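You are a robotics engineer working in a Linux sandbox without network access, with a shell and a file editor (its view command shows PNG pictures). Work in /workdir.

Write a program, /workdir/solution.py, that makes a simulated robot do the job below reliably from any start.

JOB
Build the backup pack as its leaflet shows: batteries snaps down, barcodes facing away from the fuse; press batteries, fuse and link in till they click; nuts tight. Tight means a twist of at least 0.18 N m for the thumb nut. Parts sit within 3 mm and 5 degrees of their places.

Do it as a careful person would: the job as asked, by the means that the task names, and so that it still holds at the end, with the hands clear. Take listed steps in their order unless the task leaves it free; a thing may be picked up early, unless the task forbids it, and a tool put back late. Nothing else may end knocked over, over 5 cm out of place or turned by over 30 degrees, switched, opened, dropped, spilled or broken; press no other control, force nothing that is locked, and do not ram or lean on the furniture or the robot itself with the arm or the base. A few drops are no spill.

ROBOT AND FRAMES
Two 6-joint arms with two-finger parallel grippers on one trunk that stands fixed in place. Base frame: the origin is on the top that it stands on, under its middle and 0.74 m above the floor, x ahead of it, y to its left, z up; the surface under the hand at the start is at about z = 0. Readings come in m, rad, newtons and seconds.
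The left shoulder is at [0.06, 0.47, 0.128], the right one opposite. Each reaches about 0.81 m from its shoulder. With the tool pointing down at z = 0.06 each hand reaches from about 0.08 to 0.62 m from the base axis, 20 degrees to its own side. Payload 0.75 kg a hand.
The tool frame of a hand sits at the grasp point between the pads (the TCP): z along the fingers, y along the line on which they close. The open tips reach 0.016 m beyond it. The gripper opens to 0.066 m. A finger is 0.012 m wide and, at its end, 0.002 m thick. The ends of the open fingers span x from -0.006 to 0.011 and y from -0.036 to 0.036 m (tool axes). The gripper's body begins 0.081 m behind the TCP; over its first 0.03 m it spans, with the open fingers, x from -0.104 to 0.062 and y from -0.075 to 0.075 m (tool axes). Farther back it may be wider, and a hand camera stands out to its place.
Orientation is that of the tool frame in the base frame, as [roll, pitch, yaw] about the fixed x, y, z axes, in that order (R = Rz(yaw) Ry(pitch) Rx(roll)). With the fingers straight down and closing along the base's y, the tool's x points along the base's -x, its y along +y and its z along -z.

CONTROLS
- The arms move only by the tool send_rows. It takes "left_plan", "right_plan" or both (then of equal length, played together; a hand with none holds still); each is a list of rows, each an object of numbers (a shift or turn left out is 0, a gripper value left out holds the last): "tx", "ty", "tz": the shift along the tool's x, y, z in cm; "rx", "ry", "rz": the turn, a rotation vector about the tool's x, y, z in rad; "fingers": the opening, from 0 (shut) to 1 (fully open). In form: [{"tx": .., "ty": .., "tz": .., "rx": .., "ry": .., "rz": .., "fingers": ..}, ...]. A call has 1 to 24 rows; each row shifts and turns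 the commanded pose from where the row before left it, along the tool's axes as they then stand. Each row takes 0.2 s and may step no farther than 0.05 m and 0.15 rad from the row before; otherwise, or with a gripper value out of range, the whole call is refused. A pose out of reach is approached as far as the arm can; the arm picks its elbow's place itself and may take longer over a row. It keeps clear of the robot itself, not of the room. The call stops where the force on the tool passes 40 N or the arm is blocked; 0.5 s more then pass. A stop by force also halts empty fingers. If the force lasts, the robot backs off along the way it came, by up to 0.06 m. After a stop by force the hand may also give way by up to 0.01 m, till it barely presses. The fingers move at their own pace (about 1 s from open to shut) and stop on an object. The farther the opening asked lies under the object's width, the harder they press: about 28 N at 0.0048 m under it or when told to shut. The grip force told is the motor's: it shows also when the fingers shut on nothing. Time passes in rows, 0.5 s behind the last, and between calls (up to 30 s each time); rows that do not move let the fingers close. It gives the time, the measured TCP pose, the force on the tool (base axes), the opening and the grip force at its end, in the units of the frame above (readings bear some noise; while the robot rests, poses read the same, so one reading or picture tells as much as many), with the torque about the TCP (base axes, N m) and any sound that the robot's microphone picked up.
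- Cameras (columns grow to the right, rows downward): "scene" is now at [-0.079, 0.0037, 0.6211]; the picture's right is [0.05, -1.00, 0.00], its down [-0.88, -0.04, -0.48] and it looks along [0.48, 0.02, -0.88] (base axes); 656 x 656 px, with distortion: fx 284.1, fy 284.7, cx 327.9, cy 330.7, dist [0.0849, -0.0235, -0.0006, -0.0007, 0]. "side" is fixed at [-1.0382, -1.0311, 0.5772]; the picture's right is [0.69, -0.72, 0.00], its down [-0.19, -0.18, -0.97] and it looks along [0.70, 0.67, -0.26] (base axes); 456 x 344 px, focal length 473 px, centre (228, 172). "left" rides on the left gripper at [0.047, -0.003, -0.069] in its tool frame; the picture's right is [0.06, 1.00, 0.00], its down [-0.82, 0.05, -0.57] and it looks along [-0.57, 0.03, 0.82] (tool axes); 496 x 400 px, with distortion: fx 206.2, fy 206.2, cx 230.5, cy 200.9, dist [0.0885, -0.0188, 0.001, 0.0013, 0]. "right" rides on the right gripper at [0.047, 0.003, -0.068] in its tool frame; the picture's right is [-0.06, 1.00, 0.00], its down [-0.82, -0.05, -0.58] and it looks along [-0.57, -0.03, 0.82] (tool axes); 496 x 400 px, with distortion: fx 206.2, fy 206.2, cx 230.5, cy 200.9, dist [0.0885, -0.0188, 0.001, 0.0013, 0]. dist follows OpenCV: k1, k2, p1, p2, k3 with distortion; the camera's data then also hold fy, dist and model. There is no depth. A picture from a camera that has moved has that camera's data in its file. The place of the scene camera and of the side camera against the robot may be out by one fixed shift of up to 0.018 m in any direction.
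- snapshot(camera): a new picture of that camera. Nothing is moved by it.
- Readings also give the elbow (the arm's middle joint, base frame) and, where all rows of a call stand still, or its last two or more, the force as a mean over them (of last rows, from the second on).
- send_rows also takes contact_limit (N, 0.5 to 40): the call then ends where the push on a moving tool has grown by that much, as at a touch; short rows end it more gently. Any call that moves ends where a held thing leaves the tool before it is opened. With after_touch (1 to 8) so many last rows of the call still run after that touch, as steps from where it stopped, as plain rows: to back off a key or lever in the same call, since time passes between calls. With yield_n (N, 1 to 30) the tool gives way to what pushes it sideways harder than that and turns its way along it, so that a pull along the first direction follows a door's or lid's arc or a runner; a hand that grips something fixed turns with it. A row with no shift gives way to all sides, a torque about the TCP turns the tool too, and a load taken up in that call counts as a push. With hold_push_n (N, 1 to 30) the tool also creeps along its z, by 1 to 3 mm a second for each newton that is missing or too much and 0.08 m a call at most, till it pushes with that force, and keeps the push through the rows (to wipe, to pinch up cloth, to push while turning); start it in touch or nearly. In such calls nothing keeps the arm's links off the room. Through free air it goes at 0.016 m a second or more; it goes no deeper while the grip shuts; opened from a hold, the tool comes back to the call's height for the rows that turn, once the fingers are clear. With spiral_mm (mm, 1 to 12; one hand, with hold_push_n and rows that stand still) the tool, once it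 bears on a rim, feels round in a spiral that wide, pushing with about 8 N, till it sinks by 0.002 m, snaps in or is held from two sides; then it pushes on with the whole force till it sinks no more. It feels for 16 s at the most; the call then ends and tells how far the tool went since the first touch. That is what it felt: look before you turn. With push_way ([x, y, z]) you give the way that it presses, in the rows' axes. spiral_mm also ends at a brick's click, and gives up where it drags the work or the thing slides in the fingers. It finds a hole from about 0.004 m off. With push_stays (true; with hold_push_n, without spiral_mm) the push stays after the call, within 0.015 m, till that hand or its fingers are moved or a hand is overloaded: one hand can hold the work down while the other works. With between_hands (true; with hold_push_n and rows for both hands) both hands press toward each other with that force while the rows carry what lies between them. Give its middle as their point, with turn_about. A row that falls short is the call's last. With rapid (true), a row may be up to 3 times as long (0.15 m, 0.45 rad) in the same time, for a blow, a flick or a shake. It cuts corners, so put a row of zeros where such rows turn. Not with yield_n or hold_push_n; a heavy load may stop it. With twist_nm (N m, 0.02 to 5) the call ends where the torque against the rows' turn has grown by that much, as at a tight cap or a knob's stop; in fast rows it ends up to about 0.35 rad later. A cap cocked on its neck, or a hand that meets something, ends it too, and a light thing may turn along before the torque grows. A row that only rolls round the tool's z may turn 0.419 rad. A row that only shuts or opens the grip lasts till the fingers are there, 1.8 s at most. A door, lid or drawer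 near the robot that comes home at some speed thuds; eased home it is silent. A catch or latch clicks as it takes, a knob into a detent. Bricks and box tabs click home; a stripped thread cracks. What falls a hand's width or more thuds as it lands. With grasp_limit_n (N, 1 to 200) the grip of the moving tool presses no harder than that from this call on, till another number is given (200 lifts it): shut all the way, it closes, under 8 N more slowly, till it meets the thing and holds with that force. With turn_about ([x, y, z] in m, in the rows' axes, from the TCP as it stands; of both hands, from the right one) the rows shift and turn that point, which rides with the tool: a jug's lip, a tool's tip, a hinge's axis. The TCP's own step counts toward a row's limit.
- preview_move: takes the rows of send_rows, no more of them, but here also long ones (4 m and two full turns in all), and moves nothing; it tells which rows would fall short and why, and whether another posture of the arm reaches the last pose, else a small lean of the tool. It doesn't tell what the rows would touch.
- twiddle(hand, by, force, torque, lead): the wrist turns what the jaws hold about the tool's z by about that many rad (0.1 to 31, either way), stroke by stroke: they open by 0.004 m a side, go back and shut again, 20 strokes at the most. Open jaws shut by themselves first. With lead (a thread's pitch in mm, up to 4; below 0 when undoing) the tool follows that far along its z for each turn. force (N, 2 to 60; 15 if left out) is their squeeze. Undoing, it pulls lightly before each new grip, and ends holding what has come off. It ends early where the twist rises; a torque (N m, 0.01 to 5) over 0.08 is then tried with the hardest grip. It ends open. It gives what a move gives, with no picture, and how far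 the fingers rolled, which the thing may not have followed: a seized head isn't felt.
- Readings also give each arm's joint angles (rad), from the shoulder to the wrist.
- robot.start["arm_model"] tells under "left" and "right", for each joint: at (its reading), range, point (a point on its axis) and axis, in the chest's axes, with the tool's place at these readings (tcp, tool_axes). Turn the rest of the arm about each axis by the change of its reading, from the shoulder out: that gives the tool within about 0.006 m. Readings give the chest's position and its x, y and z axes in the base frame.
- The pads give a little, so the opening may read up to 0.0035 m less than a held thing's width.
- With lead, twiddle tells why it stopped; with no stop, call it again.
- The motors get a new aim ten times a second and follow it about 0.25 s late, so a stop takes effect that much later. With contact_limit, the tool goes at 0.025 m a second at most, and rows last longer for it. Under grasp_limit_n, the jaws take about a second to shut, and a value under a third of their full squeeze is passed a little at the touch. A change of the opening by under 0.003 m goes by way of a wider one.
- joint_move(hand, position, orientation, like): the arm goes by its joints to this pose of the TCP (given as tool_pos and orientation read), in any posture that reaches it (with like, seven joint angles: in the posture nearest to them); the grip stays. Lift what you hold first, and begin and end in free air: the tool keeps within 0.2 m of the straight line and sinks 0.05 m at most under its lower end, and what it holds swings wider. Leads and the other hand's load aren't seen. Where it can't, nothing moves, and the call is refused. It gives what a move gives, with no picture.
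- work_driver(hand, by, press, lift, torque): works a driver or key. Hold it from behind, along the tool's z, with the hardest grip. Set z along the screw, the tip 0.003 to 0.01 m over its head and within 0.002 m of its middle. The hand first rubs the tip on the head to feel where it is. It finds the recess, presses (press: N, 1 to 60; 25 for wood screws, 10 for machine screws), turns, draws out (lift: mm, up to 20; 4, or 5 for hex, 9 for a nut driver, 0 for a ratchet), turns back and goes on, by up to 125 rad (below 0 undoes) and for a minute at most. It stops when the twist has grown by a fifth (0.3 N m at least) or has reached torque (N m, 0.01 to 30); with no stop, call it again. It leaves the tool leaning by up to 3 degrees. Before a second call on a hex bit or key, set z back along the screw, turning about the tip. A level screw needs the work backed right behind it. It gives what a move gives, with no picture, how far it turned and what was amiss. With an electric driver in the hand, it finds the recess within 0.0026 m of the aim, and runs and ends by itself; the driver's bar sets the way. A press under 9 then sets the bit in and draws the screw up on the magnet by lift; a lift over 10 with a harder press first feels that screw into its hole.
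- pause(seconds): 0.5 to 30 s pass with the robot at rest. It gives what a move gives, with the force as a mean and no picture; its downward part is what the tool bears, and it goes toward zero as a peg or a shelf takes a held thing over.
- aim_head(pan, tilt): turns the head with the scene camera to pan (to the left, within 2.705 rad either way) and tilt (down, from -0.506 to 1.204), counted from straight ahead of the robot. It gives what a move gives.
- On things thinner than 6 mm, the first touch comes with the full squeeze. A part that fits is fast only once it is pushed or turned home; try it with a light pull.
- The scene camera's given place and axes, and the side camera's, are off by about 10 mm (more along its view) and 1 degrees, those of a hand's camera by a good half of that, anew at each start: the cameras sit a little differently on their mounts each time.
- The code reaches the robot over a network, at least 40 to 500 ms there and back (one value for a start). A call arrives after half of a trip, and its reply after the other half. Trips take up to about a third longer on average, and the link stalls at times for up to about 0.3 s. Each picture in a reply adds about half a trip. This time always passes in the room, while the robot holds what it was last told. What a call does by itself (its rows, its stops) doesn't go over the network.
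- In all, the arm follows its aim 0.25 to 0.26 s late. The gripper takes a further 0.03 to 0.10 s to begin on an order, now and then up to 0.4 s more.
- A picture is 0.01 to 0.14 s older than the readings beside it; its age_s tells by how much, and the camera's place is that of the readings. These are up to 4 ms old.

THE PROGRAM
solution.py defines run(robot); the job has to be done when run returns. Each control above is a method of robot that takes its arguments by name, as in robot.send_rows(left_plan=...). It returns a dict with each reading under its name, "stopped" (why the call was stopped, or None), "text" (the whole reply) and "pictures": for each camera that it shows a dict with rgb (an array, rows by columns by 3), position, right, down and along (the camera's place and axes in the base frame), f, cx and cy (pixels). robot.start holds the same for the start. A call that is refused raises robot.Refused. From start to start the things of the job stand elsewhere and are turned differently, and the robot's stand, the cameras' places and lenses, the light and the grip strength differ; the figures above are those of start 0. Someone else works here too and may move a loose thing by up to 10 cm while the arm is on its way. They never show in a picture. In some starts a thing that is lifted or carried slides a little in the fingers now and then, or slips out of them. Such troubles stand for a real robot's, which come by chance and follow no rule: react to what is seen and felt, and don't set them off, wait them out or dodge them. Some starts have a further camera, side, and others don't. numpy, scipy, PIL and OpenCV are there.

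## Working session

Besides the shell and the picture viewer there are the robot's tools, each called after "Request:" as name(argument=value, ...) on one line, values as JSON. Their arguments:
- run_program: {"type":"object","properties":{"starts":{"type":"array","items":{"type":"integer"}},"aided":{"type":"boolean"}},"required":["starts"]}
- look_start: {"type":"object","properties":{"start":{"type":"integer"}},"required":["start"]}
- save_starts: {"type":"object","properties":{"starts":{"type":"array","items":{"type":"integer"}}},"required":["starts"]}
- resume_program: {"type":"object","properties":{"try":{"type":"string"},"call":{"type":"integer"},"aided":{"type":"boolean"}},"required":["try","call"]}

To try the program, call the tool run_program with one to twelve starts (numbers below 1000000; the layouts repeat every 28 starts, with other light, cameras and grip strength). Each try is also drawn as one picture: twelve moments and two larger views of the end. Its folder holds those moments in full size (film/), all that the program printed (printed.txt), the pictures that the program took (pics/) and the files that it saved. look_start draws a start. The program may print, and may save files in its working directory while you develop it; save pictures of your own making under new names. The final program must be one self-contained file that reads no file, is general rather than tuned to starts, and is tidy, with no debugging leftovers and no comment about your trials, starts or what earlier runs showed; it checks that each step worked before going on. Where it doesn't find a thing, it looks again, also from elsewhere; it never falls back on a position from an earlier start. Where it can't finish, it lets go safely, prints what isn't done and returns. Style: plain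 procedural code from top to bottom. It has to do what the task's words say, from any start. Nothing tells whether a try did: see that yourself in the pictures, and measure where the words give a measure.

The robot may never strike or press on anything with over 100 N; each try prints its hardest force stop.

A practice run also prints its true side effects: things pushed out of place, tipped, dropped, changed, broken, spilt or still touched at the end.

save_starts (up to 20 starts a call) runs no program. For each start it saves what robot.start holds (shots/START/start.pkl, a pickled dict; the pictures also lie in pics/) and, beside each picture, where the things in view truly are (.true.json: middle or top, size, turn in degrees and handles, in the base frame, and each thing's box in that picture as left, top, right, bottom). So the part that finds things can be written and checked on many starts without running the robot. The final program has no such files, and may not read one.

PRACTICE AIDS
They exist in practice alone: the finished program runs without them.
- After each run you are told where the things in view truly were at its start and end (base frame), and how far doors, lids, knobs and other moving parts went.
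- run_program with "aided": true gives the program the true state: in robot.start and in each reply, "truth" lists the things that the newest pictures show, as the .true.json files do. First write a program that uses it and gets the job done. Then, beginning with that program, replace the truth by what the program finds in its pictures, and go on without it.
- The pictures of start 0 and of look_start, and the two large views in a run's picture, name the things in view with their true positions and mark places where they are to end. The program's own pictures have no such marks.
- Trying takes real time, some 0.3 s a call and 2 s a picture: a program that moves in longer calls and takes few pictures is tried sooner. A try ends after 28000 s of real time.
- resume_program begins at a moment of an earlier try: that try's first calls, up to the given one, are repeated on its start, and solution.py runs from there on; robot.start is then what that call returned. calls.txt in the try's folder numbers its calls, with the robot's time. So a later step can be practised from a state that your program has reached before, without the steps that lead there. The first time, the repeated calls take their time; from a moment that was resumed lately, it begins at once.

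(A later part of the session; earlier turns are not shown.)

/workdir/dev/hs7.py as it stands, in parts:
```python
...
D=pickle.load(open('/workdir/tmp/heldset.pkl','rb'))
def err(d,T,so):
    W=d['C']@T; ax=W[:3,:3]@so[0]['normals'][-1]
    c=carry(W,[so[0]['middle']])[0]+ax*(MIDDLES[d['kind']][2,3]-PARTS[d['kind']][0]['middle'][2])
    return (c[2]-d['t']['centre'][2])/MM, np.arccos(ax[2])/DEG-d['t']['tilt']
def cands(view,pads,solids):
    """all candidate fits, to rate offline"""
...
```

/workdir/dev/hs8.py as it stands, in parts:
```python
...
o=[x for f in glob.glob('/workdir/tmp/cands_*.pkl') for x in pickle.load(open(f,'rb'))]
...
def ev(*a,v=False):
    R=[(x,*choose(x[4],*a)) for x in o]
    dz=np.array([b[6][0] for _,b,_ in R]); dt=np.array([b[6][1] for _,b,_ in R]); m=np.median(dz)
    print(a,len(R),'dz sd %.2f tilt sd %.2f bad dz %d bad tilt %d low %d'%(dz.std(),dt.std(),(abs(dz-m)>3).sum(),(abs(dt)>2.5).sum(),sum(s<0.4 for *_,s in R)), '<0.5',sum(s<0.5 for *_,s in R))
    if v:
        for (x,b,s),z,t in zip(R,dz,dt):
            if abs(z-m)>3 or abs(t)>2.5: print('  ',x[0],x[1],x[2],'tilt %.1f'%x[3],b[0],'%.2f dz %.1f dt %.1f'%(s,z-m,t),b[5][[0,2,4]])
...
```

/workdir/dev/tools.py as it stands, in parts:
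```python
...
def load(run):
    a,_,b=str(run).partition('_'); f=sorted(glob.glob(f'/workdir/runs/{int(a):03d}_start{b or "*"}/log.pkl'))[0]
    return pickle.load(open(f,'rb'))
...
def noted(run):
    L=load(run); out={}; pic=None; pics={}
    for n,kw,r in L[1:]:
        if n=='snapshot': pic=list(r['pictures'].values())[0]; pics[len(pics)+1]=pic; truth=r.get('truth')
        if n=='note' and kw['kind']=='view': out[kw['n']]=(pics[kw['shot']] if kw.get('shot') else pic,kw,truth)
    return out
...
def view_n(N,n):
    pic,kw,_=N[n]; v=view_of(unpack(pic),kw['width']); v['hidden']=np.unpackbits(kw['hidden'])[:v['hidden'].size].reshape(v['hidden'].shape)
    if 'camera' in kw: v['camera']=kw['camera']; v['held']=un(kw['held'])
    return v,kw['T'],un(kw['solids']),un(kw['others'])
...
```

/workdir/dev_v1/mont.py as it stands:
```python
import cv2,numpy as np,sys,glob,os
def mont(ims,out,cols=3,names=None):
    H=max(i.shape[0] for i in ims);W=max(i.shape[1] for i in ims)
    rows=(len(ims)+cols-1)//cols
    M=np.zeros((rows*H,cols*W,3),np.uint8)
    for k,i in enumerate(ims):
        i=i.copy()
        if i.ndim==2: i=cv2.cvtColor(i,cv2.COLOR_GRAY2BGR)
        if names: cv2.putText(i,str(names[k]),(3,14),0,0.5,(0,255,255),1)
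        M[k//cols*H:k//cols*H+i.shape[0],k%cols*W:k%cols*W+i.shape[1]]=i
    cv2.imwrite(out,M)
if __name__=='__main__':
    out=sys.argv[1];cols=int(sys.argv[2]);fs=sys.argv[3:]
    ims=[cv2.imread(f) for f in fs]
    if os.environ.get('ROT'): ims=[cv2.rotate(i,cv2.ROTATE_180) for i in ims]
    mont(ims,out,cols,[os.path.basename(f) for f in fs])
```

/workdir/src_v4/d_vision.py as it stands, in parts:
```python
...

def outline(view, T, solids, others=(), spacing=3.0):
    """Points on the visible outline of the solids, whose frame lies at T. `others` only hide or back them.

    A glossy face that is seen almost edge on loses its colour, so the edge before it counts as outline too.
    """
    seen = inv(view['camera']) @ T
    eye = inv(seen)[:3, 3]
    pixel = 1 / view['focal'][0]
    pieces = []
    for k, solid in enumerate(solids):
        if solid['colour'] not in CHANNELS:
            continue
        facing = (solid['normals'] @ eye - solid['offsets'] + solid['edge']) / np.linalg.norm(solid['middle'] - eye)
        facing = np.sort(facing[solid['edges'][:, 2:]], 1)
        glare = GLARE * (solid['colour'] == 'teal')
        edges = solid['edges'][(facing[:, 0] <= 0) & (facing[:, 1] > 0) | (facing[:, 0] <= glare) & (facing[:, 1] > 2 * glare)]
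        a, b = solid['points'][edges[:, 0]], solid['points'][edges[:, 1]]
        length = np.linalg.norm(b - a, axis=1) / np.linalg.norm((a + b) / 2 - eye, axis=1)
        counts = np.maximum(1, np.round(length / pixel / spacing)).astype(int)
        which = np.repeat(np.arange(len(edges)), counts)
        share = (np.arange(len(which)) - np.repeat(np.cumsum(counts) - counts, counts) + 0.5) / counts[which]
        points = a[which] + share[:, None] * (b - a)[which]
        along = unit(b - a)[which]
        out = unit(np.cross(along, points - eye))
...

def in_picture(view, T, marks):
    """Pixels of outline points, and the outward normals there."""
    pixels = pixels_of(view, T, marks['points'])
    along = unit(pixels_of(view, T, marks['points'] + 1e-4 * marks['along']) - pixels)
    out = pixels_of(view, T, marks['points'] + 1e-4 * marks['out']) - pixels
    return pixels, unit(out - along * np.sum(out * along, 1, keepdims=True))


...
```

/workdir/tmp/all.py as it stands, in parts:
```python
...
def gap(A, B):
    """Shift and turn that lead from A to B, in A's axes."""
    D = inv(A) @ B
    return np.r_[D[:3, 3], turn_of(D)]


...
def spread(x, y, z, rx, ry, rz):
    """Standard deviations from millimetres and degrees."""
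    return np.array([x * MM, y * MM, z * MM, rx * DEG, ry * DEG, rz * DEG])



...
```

```bash
cd /workdir/dev; python3 -c "
from hs8 import *
ev(0.05,None,0.002,v=True); ev(None,0.05,0.002,v=True)"
```

```text
(0.05, None, 0.002) 458 dz sd 1.17 tilt sd 0.95 bad dz 11 bad tilt 19 low 8 <0.5 27
   33_20 71 battery tilt 3.0 flat 0.93 dz -0.6 dt -2.6 [-0.5  2.9 -0. ]
   34_10 906 link tilt 7.0 stay 0.91 dz -1.0 dt -3.4 [ 0.1 -0.  -0. ]
   34_10 918 link tilt 5.0 stay 0.66 dz -0.8 dt -3.9 [ 0.1  0.  -0. ]
   34_10 922 link tilt 5.0 stay 0.66 dz -0.4 dt -4.0 [ 0.1 -0.  -0. ]
   34_10 943 link tilt 5.0 flat 0.92 dz -1.2 dt -4.5 [-0.   2.3  0. ]
   34_14 438 fuse tilt 91.0 flat 0.58 dz -0.9 dt 4.7 [-0.9  1.1 -0. ]
   34_17 352 nut tilt 2.0 stay 0.40 dz 3.3 dt -0.6 [-0.3 -0.  -0. ]
   34_3 241 battery tilt 1.0 stay 0.68 dz -3.6 dt 0.6 [0.7 0.  0. ]
   34_3 257 battery tilt 1.0 stay 0.66 dz 4.0 dt -0.5 [0.3 0.  0. ]
   34_9 101 battery tilt 87.0 flat 0.58 dz 0.8 dt 2.7 [-0.5  2.1 -0. ]
   34_9 113 battery tilt 1.0 flat 0.29 dz -8.9 dt -0.0 [ 0.2  7.  -0. ]
   34_9 199 nut tilt 3.0 stay 0.37 dz -0.6 dt -2.7 [-0.2 -0.   0. ]
   35_101 75 battery tilt 7.0 flat 0.51 dz -3.1 dt -1.0 [-1.   2.4 -0. ]
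   39_131 86 battery tilt 3.0 flat 0.39 dz -3.3 dt 2.2 [-0.1  8.1  0. ]
   39_138 46 battery tilt 0.0 flat 0.53 dz 5.0 dt 3.2 [-0.1  8.5 -0. ]
   39_138 116 nut tilt 3.0 stay 0.86 dz -1.5 dt -2.9 [-0.2 -0.1 -0. ]
   34_10 34 battery tilt 2.0 flat 0.59 dz -3.7 dt 0.1 [-0.1  4.   0. ]
   34_10 38 battery tilt 1.0 flat 0.61 dz -3.3 dt 0.3 [0.1 3.6 0. ]
   34_10 286 battery tilt 4.0 stay 0.01 dz -0.3 dt -3.6 [-0. -0. -0.]
   34_10 916 link tilt 4.0 stay 0.68 dz -0.4 dt -3.4 [ 0.1 -0.  -0. ]
   34_10 920 link tilt 5.0 stay 0.66 dz -0.2 dt -4.0 [ 0.1 -0.  -0. ]
   34_14 436 fuse tilt 86.0 stay 0.40 dz 0.4 dt 4.2 [-0.2  0.  -0. ]
   34_9 111 battery tilt 2.0 flat 0.24 dz -8.8 dt -0.4 [ 0.1  6.8 -0. ]
   34_9 201 nut tilt 3.0 stay 0.59 dz -1.0 dt -2.7 [-0.1 -0.   0. ]
   34_9 495 link tilt 1.0 flat 0.92 dz -1.2 dt 3.3 [0.2 1.8 0. ]
   35_105 44 battery tilt 3.0 stay 0.64 dz 0.3 dt -2.5 [-0.7 -0.  -0. ]
   39_138 44 battery tilt 3.0 flat 0.45 dz 10.2 dt -2.5 [0.2 3.8 0. ]
   39_138 114 nut tilt 3.0 stay 0.85 dz -1.4 dt -2.9 [-0.2 -0.1 -0. ]
(None, 0.05, 0.002) 458 dz sd 1.06 tilt sd 1.49 bad dz 10 bad tilt 38 low 6 <0.5 18
   34_10 40 battery tilt 3.0 tilt 0.72 dz -3.5 dt -2.7 [-0.2  4.6  4.5]
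   34_10 906 link tilt 7.0 stay 0.91 dz -1.0 dt -3.4 [ 0.1 -0.  -0. ]
   34_10 918 link tilt 5.0 stay 0.66 dz -0.8 dt -3.9 [ 0.1  0.  -0. ]
   34_10 922 link tilt 5.0 stay 0.66 dz -0.4 dt -4.0 [ 0.1 -0.  -0. ]
   34_10 943 link tilt 5.0 tilt 0.93 dz -1.2 dt -4.4 [-0.   2.3  0.1]
   34_14 259 nut tilt 1.0 tilt 0.63 dz -1.2 dt 4.9 [-0.   2.5 -4.9]
   34_17 352 nut tilt 2.0 tilt 0.49 dz 0.2 dt 4.7 [-1.8  3.3  5.3]
   34_22 184 battery tilt 8.0 tilt 0.79 dz -3.0 dt -7.5 [-1.5  3.3  7.5]
   34_3 51 battery tilt 89.0 tilt 0.83 dz 3.1 dt 5.5 [-0.1  0.6  4.6]
   34_3 241 battery tilt 1.0 stay 0.68 dz -3.6 dt 0.6 [0.7 0.  0. ]
   34_3 257 battery tilt 1.0 stay 0.66 dz 4.0 dt -0.5 [0.3 0.  0. ]
   34_9 101 battery tilt 87.0 tilt 0.57 dz 0.8 dt 3.0 [-0.5  2.2 -0.2]
   34_9 113 battery tilt 1.0 tilt 0.31 dz -7.3 dt 5.3 [ 0.4  4.8 -5.4]
   34_9 140 battery tilt 1.0 tilt 0.72 dz -1.9 dt 6.0 [0.5 1.8 6.9]
   34_9 199 nut tilt 3.0 stay 0.37 dz -0.5 dt -2.7 [-0.2 -0.   0. ]
   35_101 71 battery tilt 2.0 tilt 0.62 dz -2.7 dt 5.2 [-1.1  2.4 -7.2]
   35_101 75 battery tilt 7.0 tilt 0.66 dz -3.5 dt -6.2 [-1.2  2.7 -6.8]
   35_101 113 battery tilt 6.0 tilt 0.81 dz -1.7 dt -5.2 [0.3 1.3 7. ]
   39_131 106 battery tilt 3.0 tilt 0.89 dz -2.0 dt -2.9 [-0.6  2.8  1.5]
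   39_132 71 battery tilt 1.0 tilt 0.89 dz -0.3 dt 2.9 [-0.7  3.   3.5]
   39_137 71 battery tilt 1.0 tilt 0.82 dz -1.6 dt 3.4 [-0.2  1.2 -3.9]
   39_138 116 nut tilt 3.0 stay 0.86 dz -1.5 dt -2.9 [-0.2 -0.1 -0. ]
   34_10 34 battery tilt 2.0 tilt 0.71 dz -3.0 dt 4.1 [ 0.   3.5 -4. ]
   34_10 38 battery tilt 1.0 tilt 0.80 dz -3.6 dt 1.5 [0.  3.9 3.8]
   34_10 868 fuse tilt 5.0 tilt 0.85 dz -0.1 dt -4.8 [ 0.1  1.9 -4.4]
   34_10 916 link tilt 4.0 stay 0.68 dz -0.4 dt -3.4 [ 0.1 -0.  -0. ]
   34_10 920 link tilt 5.0 stay 0.66 dz -0.2 dt -4.0 [ 0.1 -0.  -0. ]
   34_17 354 nut tilt 4.0 tilt 0.66 dz -0.8 dt -3.8 [-1.8  2.6  5. ]
   34_22 182 battery tilt 0.0 tilt 0.80 dz -2.3 dt 7.7 [-1.6  3.5  7.8]
   34_3 53 battery tilt 85.0 tilt 0.82 dz 2.8 dt 5.4 [-0.1  0.6  4.6]
   34_3 61 battery tilt 7.0 tilt 0.60 dz -0.8 dt -6.4 [-1.4  4.6  5.9]
   34_9 111 battery tilt 2.0 tilt 0.24 dz -8.8 dt -0.3 [ 0.1  6.7 -0.2]
   34_9 201 nut tilt 3.0 stay 0.59 dz -1.0 dt -2.7 [-0.1 -0.   0. ]
   34_9 495 link tilt 1.0 tilt 0.91 dz -1.3 dt 3.8 [0.1 1.9 0.6]
   35_101 73 battery tilt 8.0 tilt 0.76 dz -3.4 dt -7.9 [-1.1  2.7 -6.7]
   35_101 111 battery tilt 3.0 tilt 0.81 dz -2.8 dt 5.7 [0.1 1.9 7.1]
   35_105 34 battery tilt 1.0 tilt 0.72 dz -0.8 dt 5.1 [ 0.   1.4 -4.8]
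   35_105 44 battery tilt 3.0 stay 0.64 dz 0.3 dt -2.5 [-0.7 -0.  -0. ]
   39_131 74 battery tilt 90.0 tilt 0.77 dz -0.1 dt -2.9 [ 0.3  0.1 -3.5]
   39_132 73 battery tilt 5.0 tilt 0.91 dz -1.0 dt -4.2 [-0.7  2.9  3.3]
   39_137 73 battery tilt 4.0 tilt 0.83 dz -2.2 dt -3.9 [-0.1  1.1 -3.9]
   39_138 114 nut tilt 3.0 stay 0.85 dz -1.4 dt -2.9 [-0.2 -0.1 -0. ]
```

```bash
cd /workdir/dev; cat > hs9.py <<'EOF'
import hs8
from hs8 import *
def choose(cs,flat,tilt,thr,tp):
    best=cs[0]; share,count=best[3],best[4]
    for kind,pen in (('flat',flat),('tilt',tilt)):
        if kind=='tilt' and share>=thr: break
        for c in cs[1:]:
            k,way,s,sh,n,moved,e=c
            if k!=kind: continue
            r=sh-pen-0.015*np.sum(np.cross(moved[:3],way)**2)-tp*moved[4]**2
            if r>share and n>0.6*count and moved[:3]@way>-1: best,share,count=c,r,n
    return best,share
hs8.choose=choose
for thr in (0.4,0.45,0.5,0.55,0.6):
    for t in (0.05,0.1,0.15): ev(0.05,t,thr,0.002)
ev(0.05,0.1,0.5,0.002,v=True)
EOF
python3 hs9.py
```

```text
(0.05, 0.05, 0.4, 0.002) 458 dz sd 1.12 tilt sd 1.01 bad dz 9 bad tilt 20 low 6 <0.5 27
(0.05, 0.1, 0.4, 0.002) 458 dz sd 1.15 tilt sd 0.96 bad dz 9 bad tilt 19 low 6 <0.5 27
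(0.05, 0.15, 0.4, 0.002) 458 dz sd 1.16 tilt sd 0.94 bad dz 10 bad tilt 19 low 8 <0.5 27
(0.05, 0.05, 0.45, 0.002) 458 dz sd 1.14 tilt sd 1.10 bad dz 10 bad tilt 22 low 6 <0.5 22
(0.05, 0.1, 0.45, 0.002) 458 dz sd 1.17 tilt sd 1.06 bad dz 10 bad tilt 21 low 6 <0.5 23
(0.05, 0.15, 0.45, 0.002) 458 dz sd 1.18 tilt sd 1.04 bad dz 11 bad tilt 21 low 8 <0.5 23
(0.05, 0.05, 0.5, 0.002) 458 dz sd 1.05 tilt sd 1.21 bad dz 9 bad tilt 24 low 6 <0.5 18
(0.05, 0.1, 0.5, 0.002) 458 dz sd 1.18 tilt sd 1.18 bad dz 10 bad tilt 24 low 6 <0.5 19
(0.05, 0.15, 0.5, 0.002) 458 dz sd 1.19 tilt sd 1.17 bad dz 11 bad tilt 24 low 8 <0.5 19
(0.05, 0.05, 0.55, 0.002) 458 dz sd 1.04 tilt sd 1.28 bad dz 9 bad tilt 25 low 6 <0.5 18
(0.05, 0.1, 0.55, 0.002) 458 dz sd 1.17 tilt sd 1.25 bad dz 10 bad tilt 25 low 6 <0.5 19
(0.05, 0.15, 0.55, 0.002) 458 dz sd 1.20 tilt sd 1.25 bad dz 12 bad tilt 26 low 8 <0.5 19
(0.05, 0.05, 0.6, 0.002) 458 dz sd 1.05 tilt sd 1.28 bad dz 9 bad tilt 26 low 6 <0.5 18
(0.05, 0.1, 0.6, 0.002) 458 dz sd 1.17 tilt sd 1.25 bad dz 10 bad tilt 26 low 6 <0.5 19
(0.05, 0.15, 0.6, 0.002) 458 dz sd 1.21 tilt sd 1.25 bad dz 12 bad tilt 27 low 8 <0.5 19
(0.05, 0.1, 0.5, 0.002) 458 dz sd 1.18 tilt sd 1.18 bad dz 10 bad tilt 24 low 6 <0.5 19
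   33_20 71 battery tilt 3.0 flat 0.93 dz -0.6 dt -2.6 [-0.5  2.9 -0. ]
   34_10 906 link tilt 7.0 stay 0.91 dz -1.0 dt -3.4 [ 0.1 -0.  -0. ]
   34_10 918 link tilt 5.0 stay 0.66 dz -0.8 dt -3.9 [ 0.1  0.  -0. ]
   34_10 922 link tilt 5.0 stay 0.66 dz -0.4 dt -4.0 [ 0.1 -0.  -0. ]
   34_10 943 link tilt 5.0 flat 0.92 dz -1.2 dt -4.5 [-0.   2.3  0. ]
   34_14 438 fuse tilt 91.0 flat 0.58 dz -0.9 dt 4.7 [-0.9  1.1 -0. ]
   34_17 352 nut tilt 2.0 tilt 0.44 dz 0.1 dt 4.7 [-1.8  3.3  5.3]
   34_22 184 battery tilt 8.0 tilt 0.74 dz -3.0 dt -7.5 [-1.5  3.3  7.5]
   34_3 241 battery tilt 1.0 stay 0.68 dz -3.6 dt 0.6 [0.7 0.  0. ]
   34_3 257 battery tilt 1.0 stay 0.66 dz 4.0 dt -0.5 [0.3 0.  0. ]
   34_9 101 battery tilt 87.0 flat 0.58 dz 0.8 dt 2.7 [-0.5  2.1 -0. ]
   34_9 113 battery tilt 1.0 flat 0.29 dz -8.8 dt -0.0 [ 0.2  7.  -0. ]
   34_9 199 nut tilt 3.0 stay 0.37 dz -0.6 dt -2.7 [-0.2 -0.   0. ]
   35_101 71 battery tilt 2.0 tilt 0.57 dz -2.8 dt 5.2 [-1.1  2.4 -7.2]
   35_101 75 battery tilt 7.0 flat 0.51 dz -3.1 dt -1.0 [-1.   2.4 -0. ]
   35_101 113 battery tilt 6.0 tilt 0.76 dz -1.8 dt -5.2 [0.3 1.3 7. ]
   39_138 46 battery tilt 0.0 flat 0.53 dz 5.0 dt 3.2 [-0.1  8.5 -0. ]
   39_138 116 nut tilt 3.0 stay 0.86 dz -1.5 dt -2.9 [-0.2 -0.1 -0. ]
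   34_10 34 battery tilt 2.0 flat 0.59 dz -3.7 dt 0.1 [-0.1  4.   0. ]
   34_10 38 battery tilt 1.0 flat 0.61 dz -3.3 dt 0.3 [0.1 3.6 0. ]
   34_10 916 link tilt 4.0 stay 0.68 dz -0.4 dt -3.4 [ 0.1 -0.  -0. ]
   34_10 920 link tilt 5.0 stay 0.66 dz -0.2 dt -4.0 [ 0.1 -0.  -0. ]
   34_22 182 battery tilt 0.0 tilt 0.75 dz -2.4 dt 7.7 [-1.6  3.5  7.8]
   34_3 61 battery tilt 7.0 tilt 0.55 dz -0.9 dt -6.4 [-1.4  4.6  5.9]
   34_9 111 battery tilt 2.0 flat 0.24 dz -8.8 dt -0.4 [ 0.1  6.8 -0. ]
   34_9 201 nut tilt 3.0 stay 0.59 dz -1.0 dt -2.7 [-0.1 -0.   0. ]
   34_9 495 link tilt 1.0 flat 0.92 dz -1.2 dt 3.3 [0.2 1.8 0. ]
   35_101 111 battery tilt 3.0 tilt 0.76 dz -2.9 dt 5.7 [0.1 1.9 7.1]
   35_105 44 battery tilt 3.0 stay 0.64 dz 0.3 dt -2.5 [-0.7 -0.  -0. ]
   39_138 44 battery tilt 3.0 flat 0.45 dz 10.2 dt -2.5 [0.2 3.8 0. ]
   39_138 114 nut tilt 3.0 stay 0.85 dz -1.4 dt -2.9 [-0.2 -0.1 -0. ]
```

```bash
cd /workdir/dev; cat > hs10.py <<'EOF'
import tools,sys
from tools import *
import hs7
g=float(sys.argv[3])
s=open('/workdir/src/d_vision.py').read()
i=s.index('def outline'); j=s.index('def in_picture')
f=s[i:j].replace("(facing[:, 0] <= 0) & (facing[:, 1] > 0) | (facing[:, 0] <= glare) & (facing[:, 1] > 2 * glare)","(facing[:, 0] <= glare) & (facing[:, 1] > glare)").replace('GLARE','%f'%g)
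exec(f,tools.__dict__)
part,of=int(sys.argv[1]),int(sys.argv[2]); out=[]
for d in hs7.D[part::of]:
    if d['kind']!='battery': continue
    v,T,so,ot=view_n(d['N'],d['n'])
    cs=[(k,w,s,sh,c,gap(d['pads'],T)/spread(1,1,1,1,1,1),hs7.err(d,T,so)) for k,w,s,T,sh,c in hs7.cands(v,d['pads'],so)]
    out.append((d['tag'],d['n'],d['kind'],d['t']['tilt'],cs))
pickle.dump(out,open('/workdir/tmp/gl%s_%d.pkl'%(sys.argv[3],part),'wb'))
EOF
for g in 0.1 0.2 0.3; do python3 hs10.py 0 2 $g & python3 hs10.py 1 2 $g; wait; done
cat > hs11.py <<'EOF'
import hs8
from hs8 import *
hs8.o[:]=[x for x in hs8.o if x[2]=='battery']
ev(None,0.05,0.002); ev(0.05,None,0.002)
for g in ('0.1','0.2','0.3'):
    hs8.o[:]=[x for f in glob.glob('/workdir/tmp/gl%s_*.pkl'%g) for x in pickle.load(open(f,'rb'))]
    print(g); ev(None,0.05,0.002); ev(0.05,None,0.002); ev(0.05,0.15,0.002)
EOF
python3 hs11.py
```

```text
(None, 0.05, 0.002) 263 dz sd 1.24 tilt sd 1.67 bad dz 11 bad tilt 23 low 5 <0.5 16
(0.05, None, 0.002) 263 dz sd 1.39 tilt sd 0.80 bad dz 10 bad tilt 6 low 6 <0.5 24
0.1
(None, 0.05, 0.002) 263 dz sd 1.39 tilt sd 1.22 bad dz 13 bad tilt 15 low 6 <0.5 17
(0.05, None, 0.002) 263 dz sd 1.44 tilt sd 0.80 bad dz 13 bad tilt 6 low 8 <0.5 22
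(0.05, 0.15, 0.002) 263 dz sd 1.42 tilt sd 1.02 bad dz 12 bad tilt 14 low 6 <0.5 17
0.2
(None, 0.05, 0.002) 263 dz sd 1.37 tilt sd 1.15 bad dz 10 bad tilt 15 low 6 <0.5 11
(0.05, None, 0.002) 263 dz sd 1.37 tilt sd 0.80 bad dz 9 bad tilt 6 low 7 <0.5 16
(0.05, 0.15, 0.002) 263 dz sd 1.33 tilt sd 0.94 bad dz 9 bad tilt 12 low 6 <0.5 11
0.3
(None, 0.05, 0.002) 263 dz sd 1.17 tilt sd 1.41 bad dz 7 bad tilt 31 low 7 <0.5 15
(0.05, None, 0.002) 263 dz sd 1.33 tilt sd 0.80 bad dz 9 bad tilt 5 low 11 <0.5 28
(0.05, 0.15, 0.002) 263 dz sd 1.17 tilt sd 1.34 bad dz 7 bad tilt 26 low 8 <0.5 20
```

```bash
cd /workdir/dev; cat > hs12.py <<'EOF'
from hs8 import *
G=[x for f in glob.glob('/workdir/tmp/gl0.2_*.pkl') for x in pickle.load(open(f,'rb'))]
for tag,n in (('39_138',44),('34_22',182),('34_9',111)):
  for name,O in (('both',o),('glare',G)):
    x=[x for x in O if x[0]==tag and x[1]==n][0]; print(tag,n,name,x[3])
    seen=[]
    for c in sorted(x[4],key=lambda c:-c[3]):
        key=(c[0],round(c[5][2]),round(c[5][4]/2))
        if key in seen or len(seen)>5: continue
        seen.append(key); print('   ',c[0],'%.2f'%c[3],c[4],c[5][[0,2,4]],'dz %.1f dt %.1f'%c[6])
EOF
python3 hs12.py
```

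```text
39_138 44 both 3
    tilt 0.55 28 [-0.1 11.8 -3.7] dz 3.1 dt 0.3
    tilt 0.51 21 [0.2 3.8 0.5] dz 10.9 dt -2.1
    flat 0.50 20 [0.2 3.8 0. ] dz 11.0 dt -2.5
    tilt 0.48 19 [-0.   8.9 -0.4] dz 5.9 dt -2.6
    flat 0.47 18 [-0.  9. -0.] dz 5.8 dt -2.5
    tilt 0.46 19 [ 0.1  6.1 -0.1] dz 8.6 dt -2.6
39_138 44 glare 3
    tilt 0.59 11 [-2.5 17.4 -4.8] dz -2.8 dt 1.5
    tilt 0.58 12 [-1.5 13.6 -5.6] dz 1.2 dt 2.2
    tilt 0.58 11 [-2.  15.4 -5.2] dz -0.8 dt 1.9
    tilt 0.53 11 [-0.1 11.3 -4.7] dz 3.6 dt 1.4
    tilt 0.51 21 [0.2 3.8 0.5] dz 10.9 dt -2.1
    flat 0.50 20 [0.2 3.8 0. ] dz 11.0 dt -2.5
34_22 182 both 0
    tilt 1.00 101 [-1.6  3.5  7.8] dz -1.6 dt 7.7
    tilt 0.90 88 [-0.4  1.8  7.7] dz 0.4 dt 7.6
    tilt 0.86 88 [0.1 1.1 7.7] dz 1.3 dt 7.6
    tilt 0.81 79 [-3.8  6.3  7.8] dz -5.2 dt 7.7
    tilt 0.79 73 [-5.8  9.   7.7] dz -8.5 dt 7.6
    tilt 0.52 44 [-0.1  0.1 -1. ] dz 1.1 dt 1.1
34_22 182 glare 0
    flat 0.99 36 [-0.3  0.6  0. ] dz 0.7 dt 0.1
    tilt 0.99 36 [-0.3  0.6  0.1] dz 0.7 dt 0.1
    tilt 0.99 36 [-0.2  0.3 -0.2] dz 1.0 dt 0.3
    flat 0.99 36 [-0.2  0.3 -0. ] dz 0.9 dt 0.1
    stay 0.98 37 [-0.1  0.1 -0. ] dz 1.2 dt 0.1
    tilt 0.97 34 [-1.6  3.2  5.3] dz -1.6 dt 5.2
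34_9 111 both 2
    tilt 0.33 16 [ 0.3  4.8 -5.2] dz -6.7 dt 3.8
    tilt 0.30 15 [ 0.   6.2 -5. ] dz -7.9 dt 3.6
    tilt 0.29 14 [ 0.1  6.7 -0.2] dz -8.0 dt -0.3
    tilt 0.29 14 [-0.2  7.4 -4.8] dz -8.9 dt 3.4
    flat 0.29 14 [ 0.1  6.8 -0. ] dz -8.1 dt -0.4
    tilt 0.28 18 [0.4 5.  4.6] dz -6.4 dt 2.6
34_9 111 glare 2
    tilt 0.46 17 [0.4 5.  4.6] dz -6.4 dt 2.6
    tilt 0.41 15 [-0.   5.9  5. ] dz -7.3 dt 2.9
    tilt 0.35 13 [-0.   8.9  5. ] dz -9.4 dt 3.0
    tilt 0.34 14 [-0.4 10.3  5.2] dz -10.7 dt 3.1
    tilt 0.33 16 [ 0.3  4.8 -5.2] dz -6.7 dt 3.8
    tilt 0.30 15 [ 0.   6.2 -5. ] dz -7.9 dt 3.6
```

```bash
cd /workdir; cat src/j_handle.py
```

```text
# ---------------------------------------------------------------- getting about

# Halfway between the robot's pole and the far side of the stands, where the hand has room to turn.
OPEN_LINE = 0.18


def highest(arm, world, T):
    """The pose over T in which the hand and its load clear everything, or the highest that the arm reaches."""
    part = arm['held']
    top = aloft(T, clear_height(world), corners_of(part['kind'], T @ part['at'])[:, 2].min() if part else 1.0)
    ladder = np.array([T + share * (top - T) for share in np.linspace(1, 0, 16)])
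    return ladder[np.argmax(np.minimum(leeway(arm['hand'], as_read(arm['fix'], ladder)), -0.008))]


def in_the_open(arm, world, T):
    """An upright pose beside T with room all round, the wrist rolled as at T."""
    side = SIDE[arm['hand']]
    via = pose((OPEN_LINE, -side * np.clip(-side * T[1, 3], 0.02, 0.28), T[2, 3])) @ DOWN
    rolls = side * inverse(arm['hand'], as_read(arm['fix'], np.array([via, T])))[:, 5]
    return highest(arm, world, via @ about(2, rolls[1] - rolls[0]))


def route(arm, world, start, end):
    """Poses that lead from start to end at a safe height, clear of the robot's body and of the leaflet."""
    leaflet = placed(world['leaflet'], STANDS['leaflet']) if 'leaflet' in world else []
    ways = []
    for vias in ([], [end], [start], [start, end]):
        goals = [start] + [in_the_open(arm, world, T) for T in vias] + [end]
        line = line_through(dict(arm, read=as_read(arm['fix'], start)), goals[1:], 0.02)
        free = clearance(hand_points(as_true(arm['fix'], line), FULL_OPENING), leaflet, 0.03).min(1) - 0.012
        margins = np.minimum(leeway(arm['hand'], line), free)
        ways.append((margins.min() - min(margins[0], margins[-1], 0.004), goals))
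        if ways[-1][0] > -0.002:
            break
    if len(ways) > 1: log('detour', [round(w[0] * 1000, 1) for w in ways])
    return max(ways, key=lambda way: way[0])[1]


def travel(arm, world, goal, opening=None, down=True):
    """Takes the tool up and across to over a pose, and down to it if asked."""
    up = highest(arm, world, tool(arm))
    if not arm['aim known']:
        move(arm, up, stride=0.02, push=0)
        regain_aim(arm)
    up = as_read(arm['fix'], up)
    arm['fix'] = nearest_fix(arm, goal)[0]
    goals = route(arm, world, as_true(arm['fix'], up), highest(arm, world, goal))
    if not move(arm, *goals, *([goal] if down else []), opening=opening):
        if np.linalg.norm((tool(arm) - (goal if down else goals[-1]))[:3, 3]) > 0.015:
            raise Trouble(f"the {arm['hand']} hand can't get over its place")


def park(arm, world):
    """Takes a hand out to its own side, clear of the work and of the scene camera's view."""
    if not arm['parked']:
        rest = pose((0.22, -0.34 * SIDE[arm['hand']], 0)) @ hand_at(0, 0, 150, -90)
        for _ in range(3):
            try:
                travel(arm, world, rest)
                break
            except (Trouble, arm['robot'].Refused) as trouble:
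                print(trouble)
        arm['parked'] = True


def take_turn(arm, world):
    """Parks the other arm, so that this one has the room to itself."""
    for other in world['arms']:
        if other is not arm:
            park(other, world)


def hover(arm, world, goal, first, opening=None):
    """One step toward a pose from which to look. Where the readings' error isn't known yet, it stays high."""
    if first or np.linalg.norm(gap(goal, tool(arm))[:3]) > 0.012:
        travel(arm, world, goal, opening, down=not first or nearest_fix(arm, goal)[1] < 0.11)
    else:
        move(arm, goal, stride=0.015)


def off_by(arm, goal):
    """How far the tool is from a pose, with its tilt counted in."""
    return np.linalg.norm((tool(arm) - goal)[:3, 3] * [1, 1, 0.5]) + 0.1 * np.linalg.norm(gap(goal, tool(arm))[3:])


def height_over(arm, goal):
    return (tool(arm) - goal)[2, 3]


# ---------------------------------------------------------------- picking and placing

NEAR_ITS_PLACE = spread(2.5, 2.5, 0.4, 1.2, 1.2, 3.5)
# How high above its seat a part first meets it, and how much deeper it is surely in.
RIMS = {'battery': (0.0118, 0.0026), 'fuse': (0.0099, 0.003), 'link': (0.012, 0.003),
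        'plate': (0.015, 0.005), 'nut': (0.010, 0.0022)}
DITHER = [(0, 0), (0, 0), (1.3, 0), (-1.3, 0), (0, 1.3), (0, -1.3)]


def forget(world, part):
    """Has a part looked for anew before it is touched again."""
    T = place_of(world, part)
    part.update({'on': None, 'last at': T, 'near': (T @ MIDDLES[part['kind']])[:3, 3]})


def lose(world, part, why):
    forget(world, part)
    raise Trouble(f"the {part['kind']} {why}")


def check_barcode(view, world, part):
    """Adds what a picture shows of a battery's barcode to what is known. Returns whether that still holds."""
    if part['kind'] != 'battery':
        return True
    vote = barcode_vote(view, place_of(world, part), surroundings(world, part))
    part['votes'] += vote
    if part['votes'] < 0:
        part.update(at=part['at'] @ at(yaw=180), votes=1)
    return vote >= 0


def over_top(world, part, goal):
    """How far the tool must be drawn up from a pose for its fingertips to clear a part."""
    return max(corners_of(part['kind'], place_of(world, part))[:, 2].max() - hand_points(goal, 0.0)[:, 2].min(), 0)


def pick(arm, world, part, grasp):
    """Shuts the fingers on a part."""
    stand = part['on']
    goal = place_of(world, part) @ grasp['at']
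    part['trying'] = (arm['hand'], goal)
    above = over_top(world, part, goal)
    for attempt in range(5):
        hover(arm, world, backed(goal, above + 0.016), attempt == 0, grasp['opening'])
        view = hand_view(arm)
        sure = sight_stand(arm, view, world, stand)
        seen = sight_part(view, world, part, NEAR_ITS_PLACE * (1 if sure else np.array([2.5, 2.5, 2, 1, 1, 1])))
        goal = place_of(world, part) @ grasp['at']
        miss = off_by(arm, backed(goal, above + 0.016))
        if miss < 0.006 and (seen or attempt > 1):
            break
    if not seen:
        lose(world, part, 'is not where it was')
    if miss > 0.012:
        raise Trouble(f"something keeps the hand from the {part['kind']}")
    if not check_barcode(view, world, part):
        raise Trouble("the battery's barcode is not where it was thought to be")
    settle(arm, backed(goal, above + 0.003), max((grasp['opening'] - grasp['width']) / 2 - 0.0025, 0.0015))
    move(arm, goal, stride=0.008, push=0)
    log('at grasp', gap(goal, tool(arm)) / spread(1, 1, 1, 1, 1, 1), arm['force'])
    if np.linalg.norm(gap(goal @ PADS, tool(arm) @ PADS)[:3]) > 0.0055:
        raise Trouble(f"the fingers do not get round the {part['kind']}")
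    grip(arm, 0)
    log('gripped', arm['width'] * 1000, gap(goal, tool(arm)) / spread(1, 1, 1, 1, 1, 1), arm['force'])
    if not -0.0035 < arm['width'] - grasp['width'] < 0.002:
        grip(arm, grasp['opening'])
        lose(world, part, 'was not between the fingers')
    miss = gap(goal @ PADS, tool(arm) @ PADS) * [1, 0, 1, 0, 1, 0]
    held_at = PADS @ inv(pose(miss[:3], miss[3:])) @ inv(grasp['at'] @ PADS)
    part.update({'on': 'hand', 'at': held_at, 'grasped at': held_at, 'last at': place_of(world, part),
                 'width': arm['width'], 'opening': grasp['opening']})
    arm['held'] = part


def line_up(arm, world, place, rim, within, aside=(0, 0)):
    """Brings the held part to just above where it first meets its place. Returns the tool's pose at the place."""
    part, stand = arm['held'], place['stand']
    goal = world[stand] @ place['at'] @ inv(part['at'])
    part['trying'] = (arm['hand'], goal)
    for attempt in range(5):
        hover(arm, world, raised(goal, rim + 0.013), attempt == 0 and off_by(arm, raised(goal, rim + 0.013)) > 0.012)
        view = hand_view(arm)
        seen = sight_held(arm, view)
        sure = sight_stand(arm, view, world, stand)
        if not sure and attempt > 0 and place['way'] == 'seat':
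            raise Trouble(f'the {stand} is not in sight')
        goal = world[stand] @ place['at'] @ inv(part['at'])
        if (sure or attempt > 0) and off_by(arm, raised(goal, rim + 0.013)) < 0.005 and (seen or attempt > 1):
            break
    if not seen and place['way'] == 'seat':
        raise Trouble(f"the {part['kind']} does not sit as expected in the fingers")
    along = unit(np.cross(goal[:3, 1], (0, 0, 1)))
    goal = pose((aside[0] * along + aside[1] * goal[:3, 1]) * MM) @ goal
    settle(arm, raised(goal, rim + 0.0025), within, stride=0.005)
    return goal


def let_go(arm, world, place):
    """Opens the fingers on a part that stands in a place, and draws them up clear of it."""
    part = arm['held']
    move(arm, tool(arm), push=0)
    arm['held'] = None
    part.update(on=place['stand'], at=place['at'], trying=None)
    grip(arm, min(part['opening'], part['width'] + 0.009))
    move(arm, backed(tool(arm), over_top(world, part, tool(arm)) + 0.014), stride=0.012, push=0)


def put_down(arm, world, place, unsure=False):
    """Sets the held part down on a rest. Where it may topple, or sat badly in the hand, it is looked at anew."""
    goal = line_up(arm, world, place, 0.008, 0.002)
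    move(arm, raised(goal, -0.001), stride=0.004, push=1.5)
    log('put down', gap(world[place['stand']] @ place['at'], tool(arm) @ arm['held']['at']) / spread(1, 1, 1, 1, 1, 1), arm['force'])
    part = arm['held']
    let_go(arm, world, place)
    if unsure or place['way'] == 'as it is':
        forget(world, part)


def enter(arm, world, place):
    """Gets the held part over the rim of its seat. Returns the tool's pose at the seat."""
    part = arm['held']
    rim, depth = RIMS[part['kind']]
    for aside in DITHER:
        goal = line_up(arm, world, place, rim, 0.0011, aside)
        move(arm, raised(goal, rim - depth - 0.0035), stride=0.003, push=0.1)
        log('entered', part['kind'], gap(world['base'] @ place['at'], tool(arm) @ part['at']) / spread(1, 1, 1, 1, 1, 1), arm['force'], truth_of(arm, part))
        if height_over(arm, goal) > rim - depth and part['kind'] != 'nut':
            send(arm, [{}] * 3, hold_push_n=5, spiral_mm=5, push_way=(-tool(arm)[2, :3]).tolist())
            lose_aim(arm)
            log('spiral', gap(world['base'] @ place['at'], tool(arm) @ part['at']) / spread(1, 1, 1, 1, 1, 1), arm['force'])
        if height_over(arm, goal) <= rim - depth and np.linalg.norm((tool(arm) - goal)[:2, 3]) < 0.008:
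            return goal
        move(arm, raised(tool(arm), rim + 0.01 - height_over(arm, goal)), stride=0.008, push=0)
        if not arm['aim known']:
            regain_aim(arm)
    raise Trouble(f"the {part['kind']} does not go into its place")


def clicked(arm):
    return 'snap' in arm['heard'] or 'click' in arm['heard']


def press_home(arm, world, place, goal):
    """Presses the held part into its socket till it clicks, and lets go. One that catches on the rim is lifted off."""
    part = arm['held']
    for force in (13, 19, 25):
        if clicked(arm):
            break
        move(arm, raised(tool(arm), -max(height_over(arm, goal), 0)), stride=0.004, push=force)
        log('pressed', force, gap(world['base'] @ place['at'], tool(arm) @ part['at']) / spread(1, 1, 1, 1, 1, 1), arm['force'], arm['heard'])
        cocked = height_over(arm, goal) > 0.004 or np.linalg.norm((tool(arm) - goal)[:2, 3]) > 0.005
        if cocked and not (clicked(arm) or part['clicked']):
            move(arm, raised(tool(arm), 0.02), stride=0.006, push=0)
            raise Trouble(f"the {part['kind']} has caught on the rim of its socket")
    part['clicked'] = part['clicked'] or clicked(arm)
    let_go(arm, world, place)
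    if not part['clicked']:
        part['jammed'] = True
        lose(world, part, 'has not clicked')


def lay_on(arm, world, place, goal):
    """Lowers the held plate along the studs till it lies on the batteries, and lets go."""
    move(arm, raised(tool(arm), -height_over(arm, goal)), stride=0.003, push=3)
    log('down', gap(world['base'] @ place['at'], tool(arm) @ arm['held']['at']) / spread(1, 1, 1, 1, 1, 1), arm['force'])
    if height_over(arm, goal) > 0.003:
        raise Trouble('the plate does not go down the studs')
    let_go(arm, world, place)


# ---------------------------------------------------------------- the thumb nuts

STROKE = 2.85
PITCH = 0.001
NUT_OPENING = 0.038
# The wrist's torque that shows a nut to be tight (0.18 N m, with the wrist's friction and a margin), and the one aimed at.
TIGHT = 0.29
AMPLY_TIGHT = 0.4


def rolled(arm, T):
    """T, turned round its own z as the tool now is."""
    return T @ about(2, yaw_of(inv(T) @ tool(arm)))


def sight_nut(arm, world, nut):
    """With the hand above a nut on its stud, finds how high the nut is over its seat."""
    view = hand_view(arm)
    if not (sight_stand(arm, view, world, 'base') and sight_part(view, world, nut, spread(0.4, 0.4, 2.5, 1, 1, 1))):
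        lose(world, nut, 'is not on its stud')
    log('nut at', nut['at'][:3, 3] / MM, truth_of(arm, nut))
    return nut['at'][2, 3] - NUT_SEAT * MM


def tighten(arm):
    """Turns the gripped nut on in small steps, never back. Returns whether it has twice borne the twist that it must."""
    twists = [0, 0]
    while len(twists) < 11 and sorted(twists)[-2] < AMPLY_TIGHT:
        roll_to(arm, SIDE[arm['hand']] * inverse(arm['hand'], arm['aim'])[5] + 0.13, 0.07)
        twists.append(arm['twist'])
    log('tighten', np.array(twists[2:]))
    return sorted(twists)[-2] > TIGHT


def screw_down(arm, world, place):
    """Runs the held nut down its stud till it is snug on the plate, and tightens it."""
    nut, side = arm['held'], SIDE[arm['hand']]
    seat = world['base'] @ place['at']
    axis = seat @ at(yaw=round(yaw_of(inv(seat) @ tool(arm) @ inv(DOWN)) / DEG)) @ TURNING_GRASP
    height = (tool(arm) @ nut['at'] - seat)[2, 3]
    arm['held'], snug = None, False
    rest_at(arm, tool(arm))
    for stroke in range(18):
        nut.update(on='base', at=raised(place['at'], height))
        nearly = snug or height < 0.0019
        grip(arm, 0, grasp_limit_n=200 if nearly else 10)
        gripped, begin = arm['width'] > 0.022, side * arm['joints'][5]
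        tight = gripped and snug and tighten(arm)
        free = gripped and not snug and roll_to(arm, STROKE, *((0.1, 0.25) if nearly else (0.41, 0.12)))
        height = max(height - PITCH * (side * arm['joints'][5] - begin) / (2 * np.pi), 0)
        log('stroke', free, side * arm['joints'][5] - begin, height * 1000, (tool(arm) - axis)[:3, 3] * 1000, arm['width'] * 1000, arm['twist'])
        grip(arm, NUT_OPENING, grasp_limit_n=200)
        if not free or not arm['aim known'] or stroke == 1:
            move(arm, raised(rolled(arm, axis), height + 0.022), stride=0.01, push=0)
            regain_aim(arm)
            move(arm, raised(axis, height + 0.02), stride=0.01)
            nut['at'] = raised(place['at'], height)
            height = max(sight_nut(arm, world, nut), 0)
            if tight and height < 0.0028:
                return
            snug = gripped and not free and not snug and height < 0.0028
            settle(arm, raised(axis, height + 0.013), 0.0015, stride=0.006)
        roll_to(arm, -0.5 if snug else -STROKE, 0.41)
        move(arm, raised(rolled(arm, axis), height - 0.001), stride=0.006, push=0)
        rest_at(arm, raised(axis, height - 0.001))
    raise Trouble('the nut is not tight')
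```

```bash
cd /workdir/dev; cat > hs13.py <<'EOF'
import hs8
from hs8 import *
hs8.o[:]=[x for f in glob.glob('/workdir/tmp/gl0.2_*.pkl') for x in pickle.load(open(f,'rb'))]
for t in (0.05,0.08,0.1,0.12):
  for tp in (0.002,0.004): ev(0.05,t,tp)
ev(0.05,0.08,0.002,v=True)
EOF
python3 hs13.py; python3 - <<'EOF'
import sys; sys.path.insert(0,'/workdir/dev')
from tools import *
N=noted('39_138'); n=list(N)[5]; print({k:type(v) for k,v in N[n][1].items()}); print(N[n][1].get('text'))
EOF
sed -n 1,80p /workdir/dev/rec.py
```

```text
(0.05, 0.05, 0.002) 263 dz sd 1.37 tilt sd 1.15 bad dz 10 bad tilt 15 low 6 <0.5 11
(0.05, 0.05, 0.004) 263 dz sd 1.32 tilt sd 0.93 bad dz 9 bad tilt 10 low 6 <0.5 11
(0.05, 0.08, 0.002) 263 dz sd 1.36 tilt sd 0.97 bad dz 9 bad tilt 13 low 6 <0.5 11
(0.05, 0.08, 0.004) 263 dz sd 1.33 tilt sd 0.91 bad dz 9 bad tilt 11 low 6 <0.5 11
(0.05, 0.1, 0.002) 263 dz sd 1.33 tilt sd 0.95 bad dz 9 bad tilt 12 low 6 <0.5 11
(0.05, 0.1, 0.004) 263 dz sd 1.33 tilt sd 0.94 bad dz 9 bad tilt 12 low 6 <0.5 11
(0.05, 0.12, 0.002) 263 dz sd 1.33 tilt sd 0.95 bad dz 9 bad tilt 12 low 6 <0.5 11
(0.05, 0.12, 0.004) 263 dz sd 1.33 tilt sd 0.94 bad dz 9 bad tilt 12 low 6 <0.5 11
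(0.05, 0.08, 0.002) 263 dz sd 1.36 tilt sd 0.97 bad dz 9 bad tilt 13 low 6 <0.5 11
   33_20 71 battery tilt 3.0 flat 0.93 dz -0.6 dt -2.6 [-0.5  2.9 -0. ]
   34_10 40 battery tilt 3.0 tilt 0.69 dz -3.6 dt -2.7 [-0.2  4.6  4.5]
   34_22 109 battery tilt 1.0 tilt 0.85 dz -0.3 dt 3.2 [-0.2  0.6  4.4]
   34_3 241 battery tilt 1.0 stay 0.68 dz -3.7 dt 0.6 [0.7 0.  0. ]
   34_3 257 battery tilt 1.0 stay 0.66 dz 3.9 dt -0.5 [0.3 0.  0. ]
   34_9 101 battery tilt 87.0 flat 0.58 dz 0.8 dt 2.7 [-0.5  2.1 -0. ]
   34_9 109 battery tilt 2.0 tilt 0.34 dz -0.7 dt 3.6 [0.4 5.1 4.6]
   34_9 113 battery tilt 1.0 tilt 0.31 dz -10.2 dt 3.2 [-0.  9.  5.]
   39_138 46 battery tilt 0.0 tilt 0.53 dz 4.7 dt 2.6 [-0.   8.8 -0.6]
   34_10 34 battery tilt 2.0 tilt 0.68 dz -3.0 dt 4.1 [ 0.   3.5 -4. ]
   34_10 38 battery tilt 1.0 tilt 0.77 dz -3.6 dt 1.5 [0.  3.9 3.8]
   34_22 107 battery tilt 1.0 tilt 0.86 dz -0.4 dt 3.1 [-0.2  0.6  4.3]
   34_9 111 battery tilt 2.0 tilt 0.34 dz -7.2 dt 2.6 [0.4 5.  4.6]
   35_105 44 battery tilt 3.0 stay 0.64 dz 0.2 dt -2.5 [-0.7 -0.  -0. ]
   39_131 74 battery tilt 90.0 tilt 0.74 dz -0.2 dt -2.9 [ 0.3  0.1 -3.5]
   39_138 44 battery tilt 3.0 flat 0.45 dz 10.2 dt -2.5 [0.2 3.8 0. ]
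{'n': <class 'int'>, 'what': <class 'tuple'>, 'T': <class 'numpy.ndarray'>, 'solids': <class 'bytes'>, 'others': <class 'bytes'>, 'width': <class 'float'>, 'hidden': <class 'numpy.ndarray'>, 'camera': <class 'numpy.ndarray'>, 'held': <class 'bytes'>, 'shot': <class 'int'>, 'kind': <class 'str'>}
None


# ---- development only: record every call ----
import pickle as _pk, os as _os, time as _time
np.set_printoptions(precision=2, suppress=True, linewidth=200)
_N = [0]
if 'injected' not in globals():
    def injected(*a): pass
def log_reply(arm, reply):
    arm['reply'] = reply; arm['force'] = np.array(reply[arm['hand'] + '_contact_force'])
def checkpoint(world, name):
    keep = [(a.pop('robot'), a.pop('reply')) for a in world['arms']]
    _pk.dump(world, open('state_%s.pkl' % name.replace(' ', '_'), 'wb'))
    for a, (r, p) in zip(world['arms'], keep): a.update(robot=r, reply=p)
    log('CHECKPOINT', name, 'cpu %.0f' % _time.process_time())
def restore(robot, blob):
    import base64
    world = _pk.loads(base64.b64decode(blob))
    for a in world['arms']:
        a['robot'] = robot; a['reply'] = robot.start
        if a['hand'] + '_tool_pos' in robot.start: take_reading(a, robot.start)
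    return world
_view_of = view_of
def view_of(picture, width=None):
    v = _view_of(picture, width); v['shot'] = picture.get('shot'); return v
def log(*a, view=None, T=None, solids=None, others=()):
    tag = ''
    if view is not None:
        _N[0] += 1; tag = '[%03d]' % _N[0]
        REC.note('view', n=_N[0], what=a, T=T, solids=_pk.dumps(solids), others=_pk.dumps(others), width=view['width'], hidden=np.packbits(view['hidden']), camera=view['camera'], held=_pk.dumps(view['held']), shot=view['shot'])
    print('%4d %6.1f' % (REC.n, REC.clock), tag, *[round(float(x), 3) if isinstance(x, (float, np.floating)) else x for x in a], file=REC.out, flush=True)
def truth_of(arm, part):
    name = dict(battery='backup battery', plate='clamp plate', nut='thumb nut', fuse='fuse carrier', link='link plug')[part['kind']]
    c = [t for t in REC.truth if t['name'] == name]
    if not c: return ''
    t = min(c, key=lambda t: np.linalg.norm(np.array(t['centre']) - arm['read'][:3, 3]) - 0.2 * (t['tilt'] > 20))
    return 'TRUE %s yaw %s tilt %s foot %.0f' % (t['centre'], t['yaw'], t['tilt'], t['foot_top_z'][0] * 1000)
class _Rec:
    def __init__(s, robot):
        s._r = robot; s.start = robot.start; s.Refused = robot.Refused; s.log = [('start', {}, s._pack(robot.start))]; s.n = 0; s.clock = 0; s.shots = 0; s.truth = []
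        s.out = open('log.txt', 'w')
    def _pack(s, r):
        r = dict(r); pics = {}
        for c, p in r.get('pictures', {}).items():
            p = dict(p); p['png'] = cv2.imencode('.jpg', p.pop('rgb'), [cv2.IMWRITE_JPEG_QUALITY, 97, cv2.IMWRITE_JPEG_SAMPLING_FACTOR, cv2.IMWRITE_JPEG_SAMPLING_FACTOR_444])[1]; pics[c] = p
        r['pictures'] = pics
        return r
    def note(s, kind, **kw):
        s.log.append(('note', dict(kw, kind=kind), {}))
    def __getattr__(s, n):
        def f(**kw):
            r = getattr(s._r, n)(**kw); s.n += 1; s.clock = r.get('clock', s.clock); s.truth = r.get('truth') or s.truth
            if n == 'snapshot':
                s.shots += 1
                for p in r['pictures'].values(): p['shot'] = s.shots
            s.log.append((n, kw, s._pack(r)))
            extra = [l for l in r['text'].split('\n') if not l.startswith(('clock', 'left_', 'right_', 'chest', 'head pan', 'taken', 'left joints', 'right joints'))]
            if extra or r.get('stopped'): print('%4d %6.1f   >' % (s.n, s.clock), n, extra, file=s.out, flush=True)
            return r
        return f
_run = run
REC = None
def run(robot):
    global REC
    REC = _Rec(robot)
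    try:
        _run(REC)
    finally:
        _pk.dump(REC.log, open('log.pkl', 'wb'))
```

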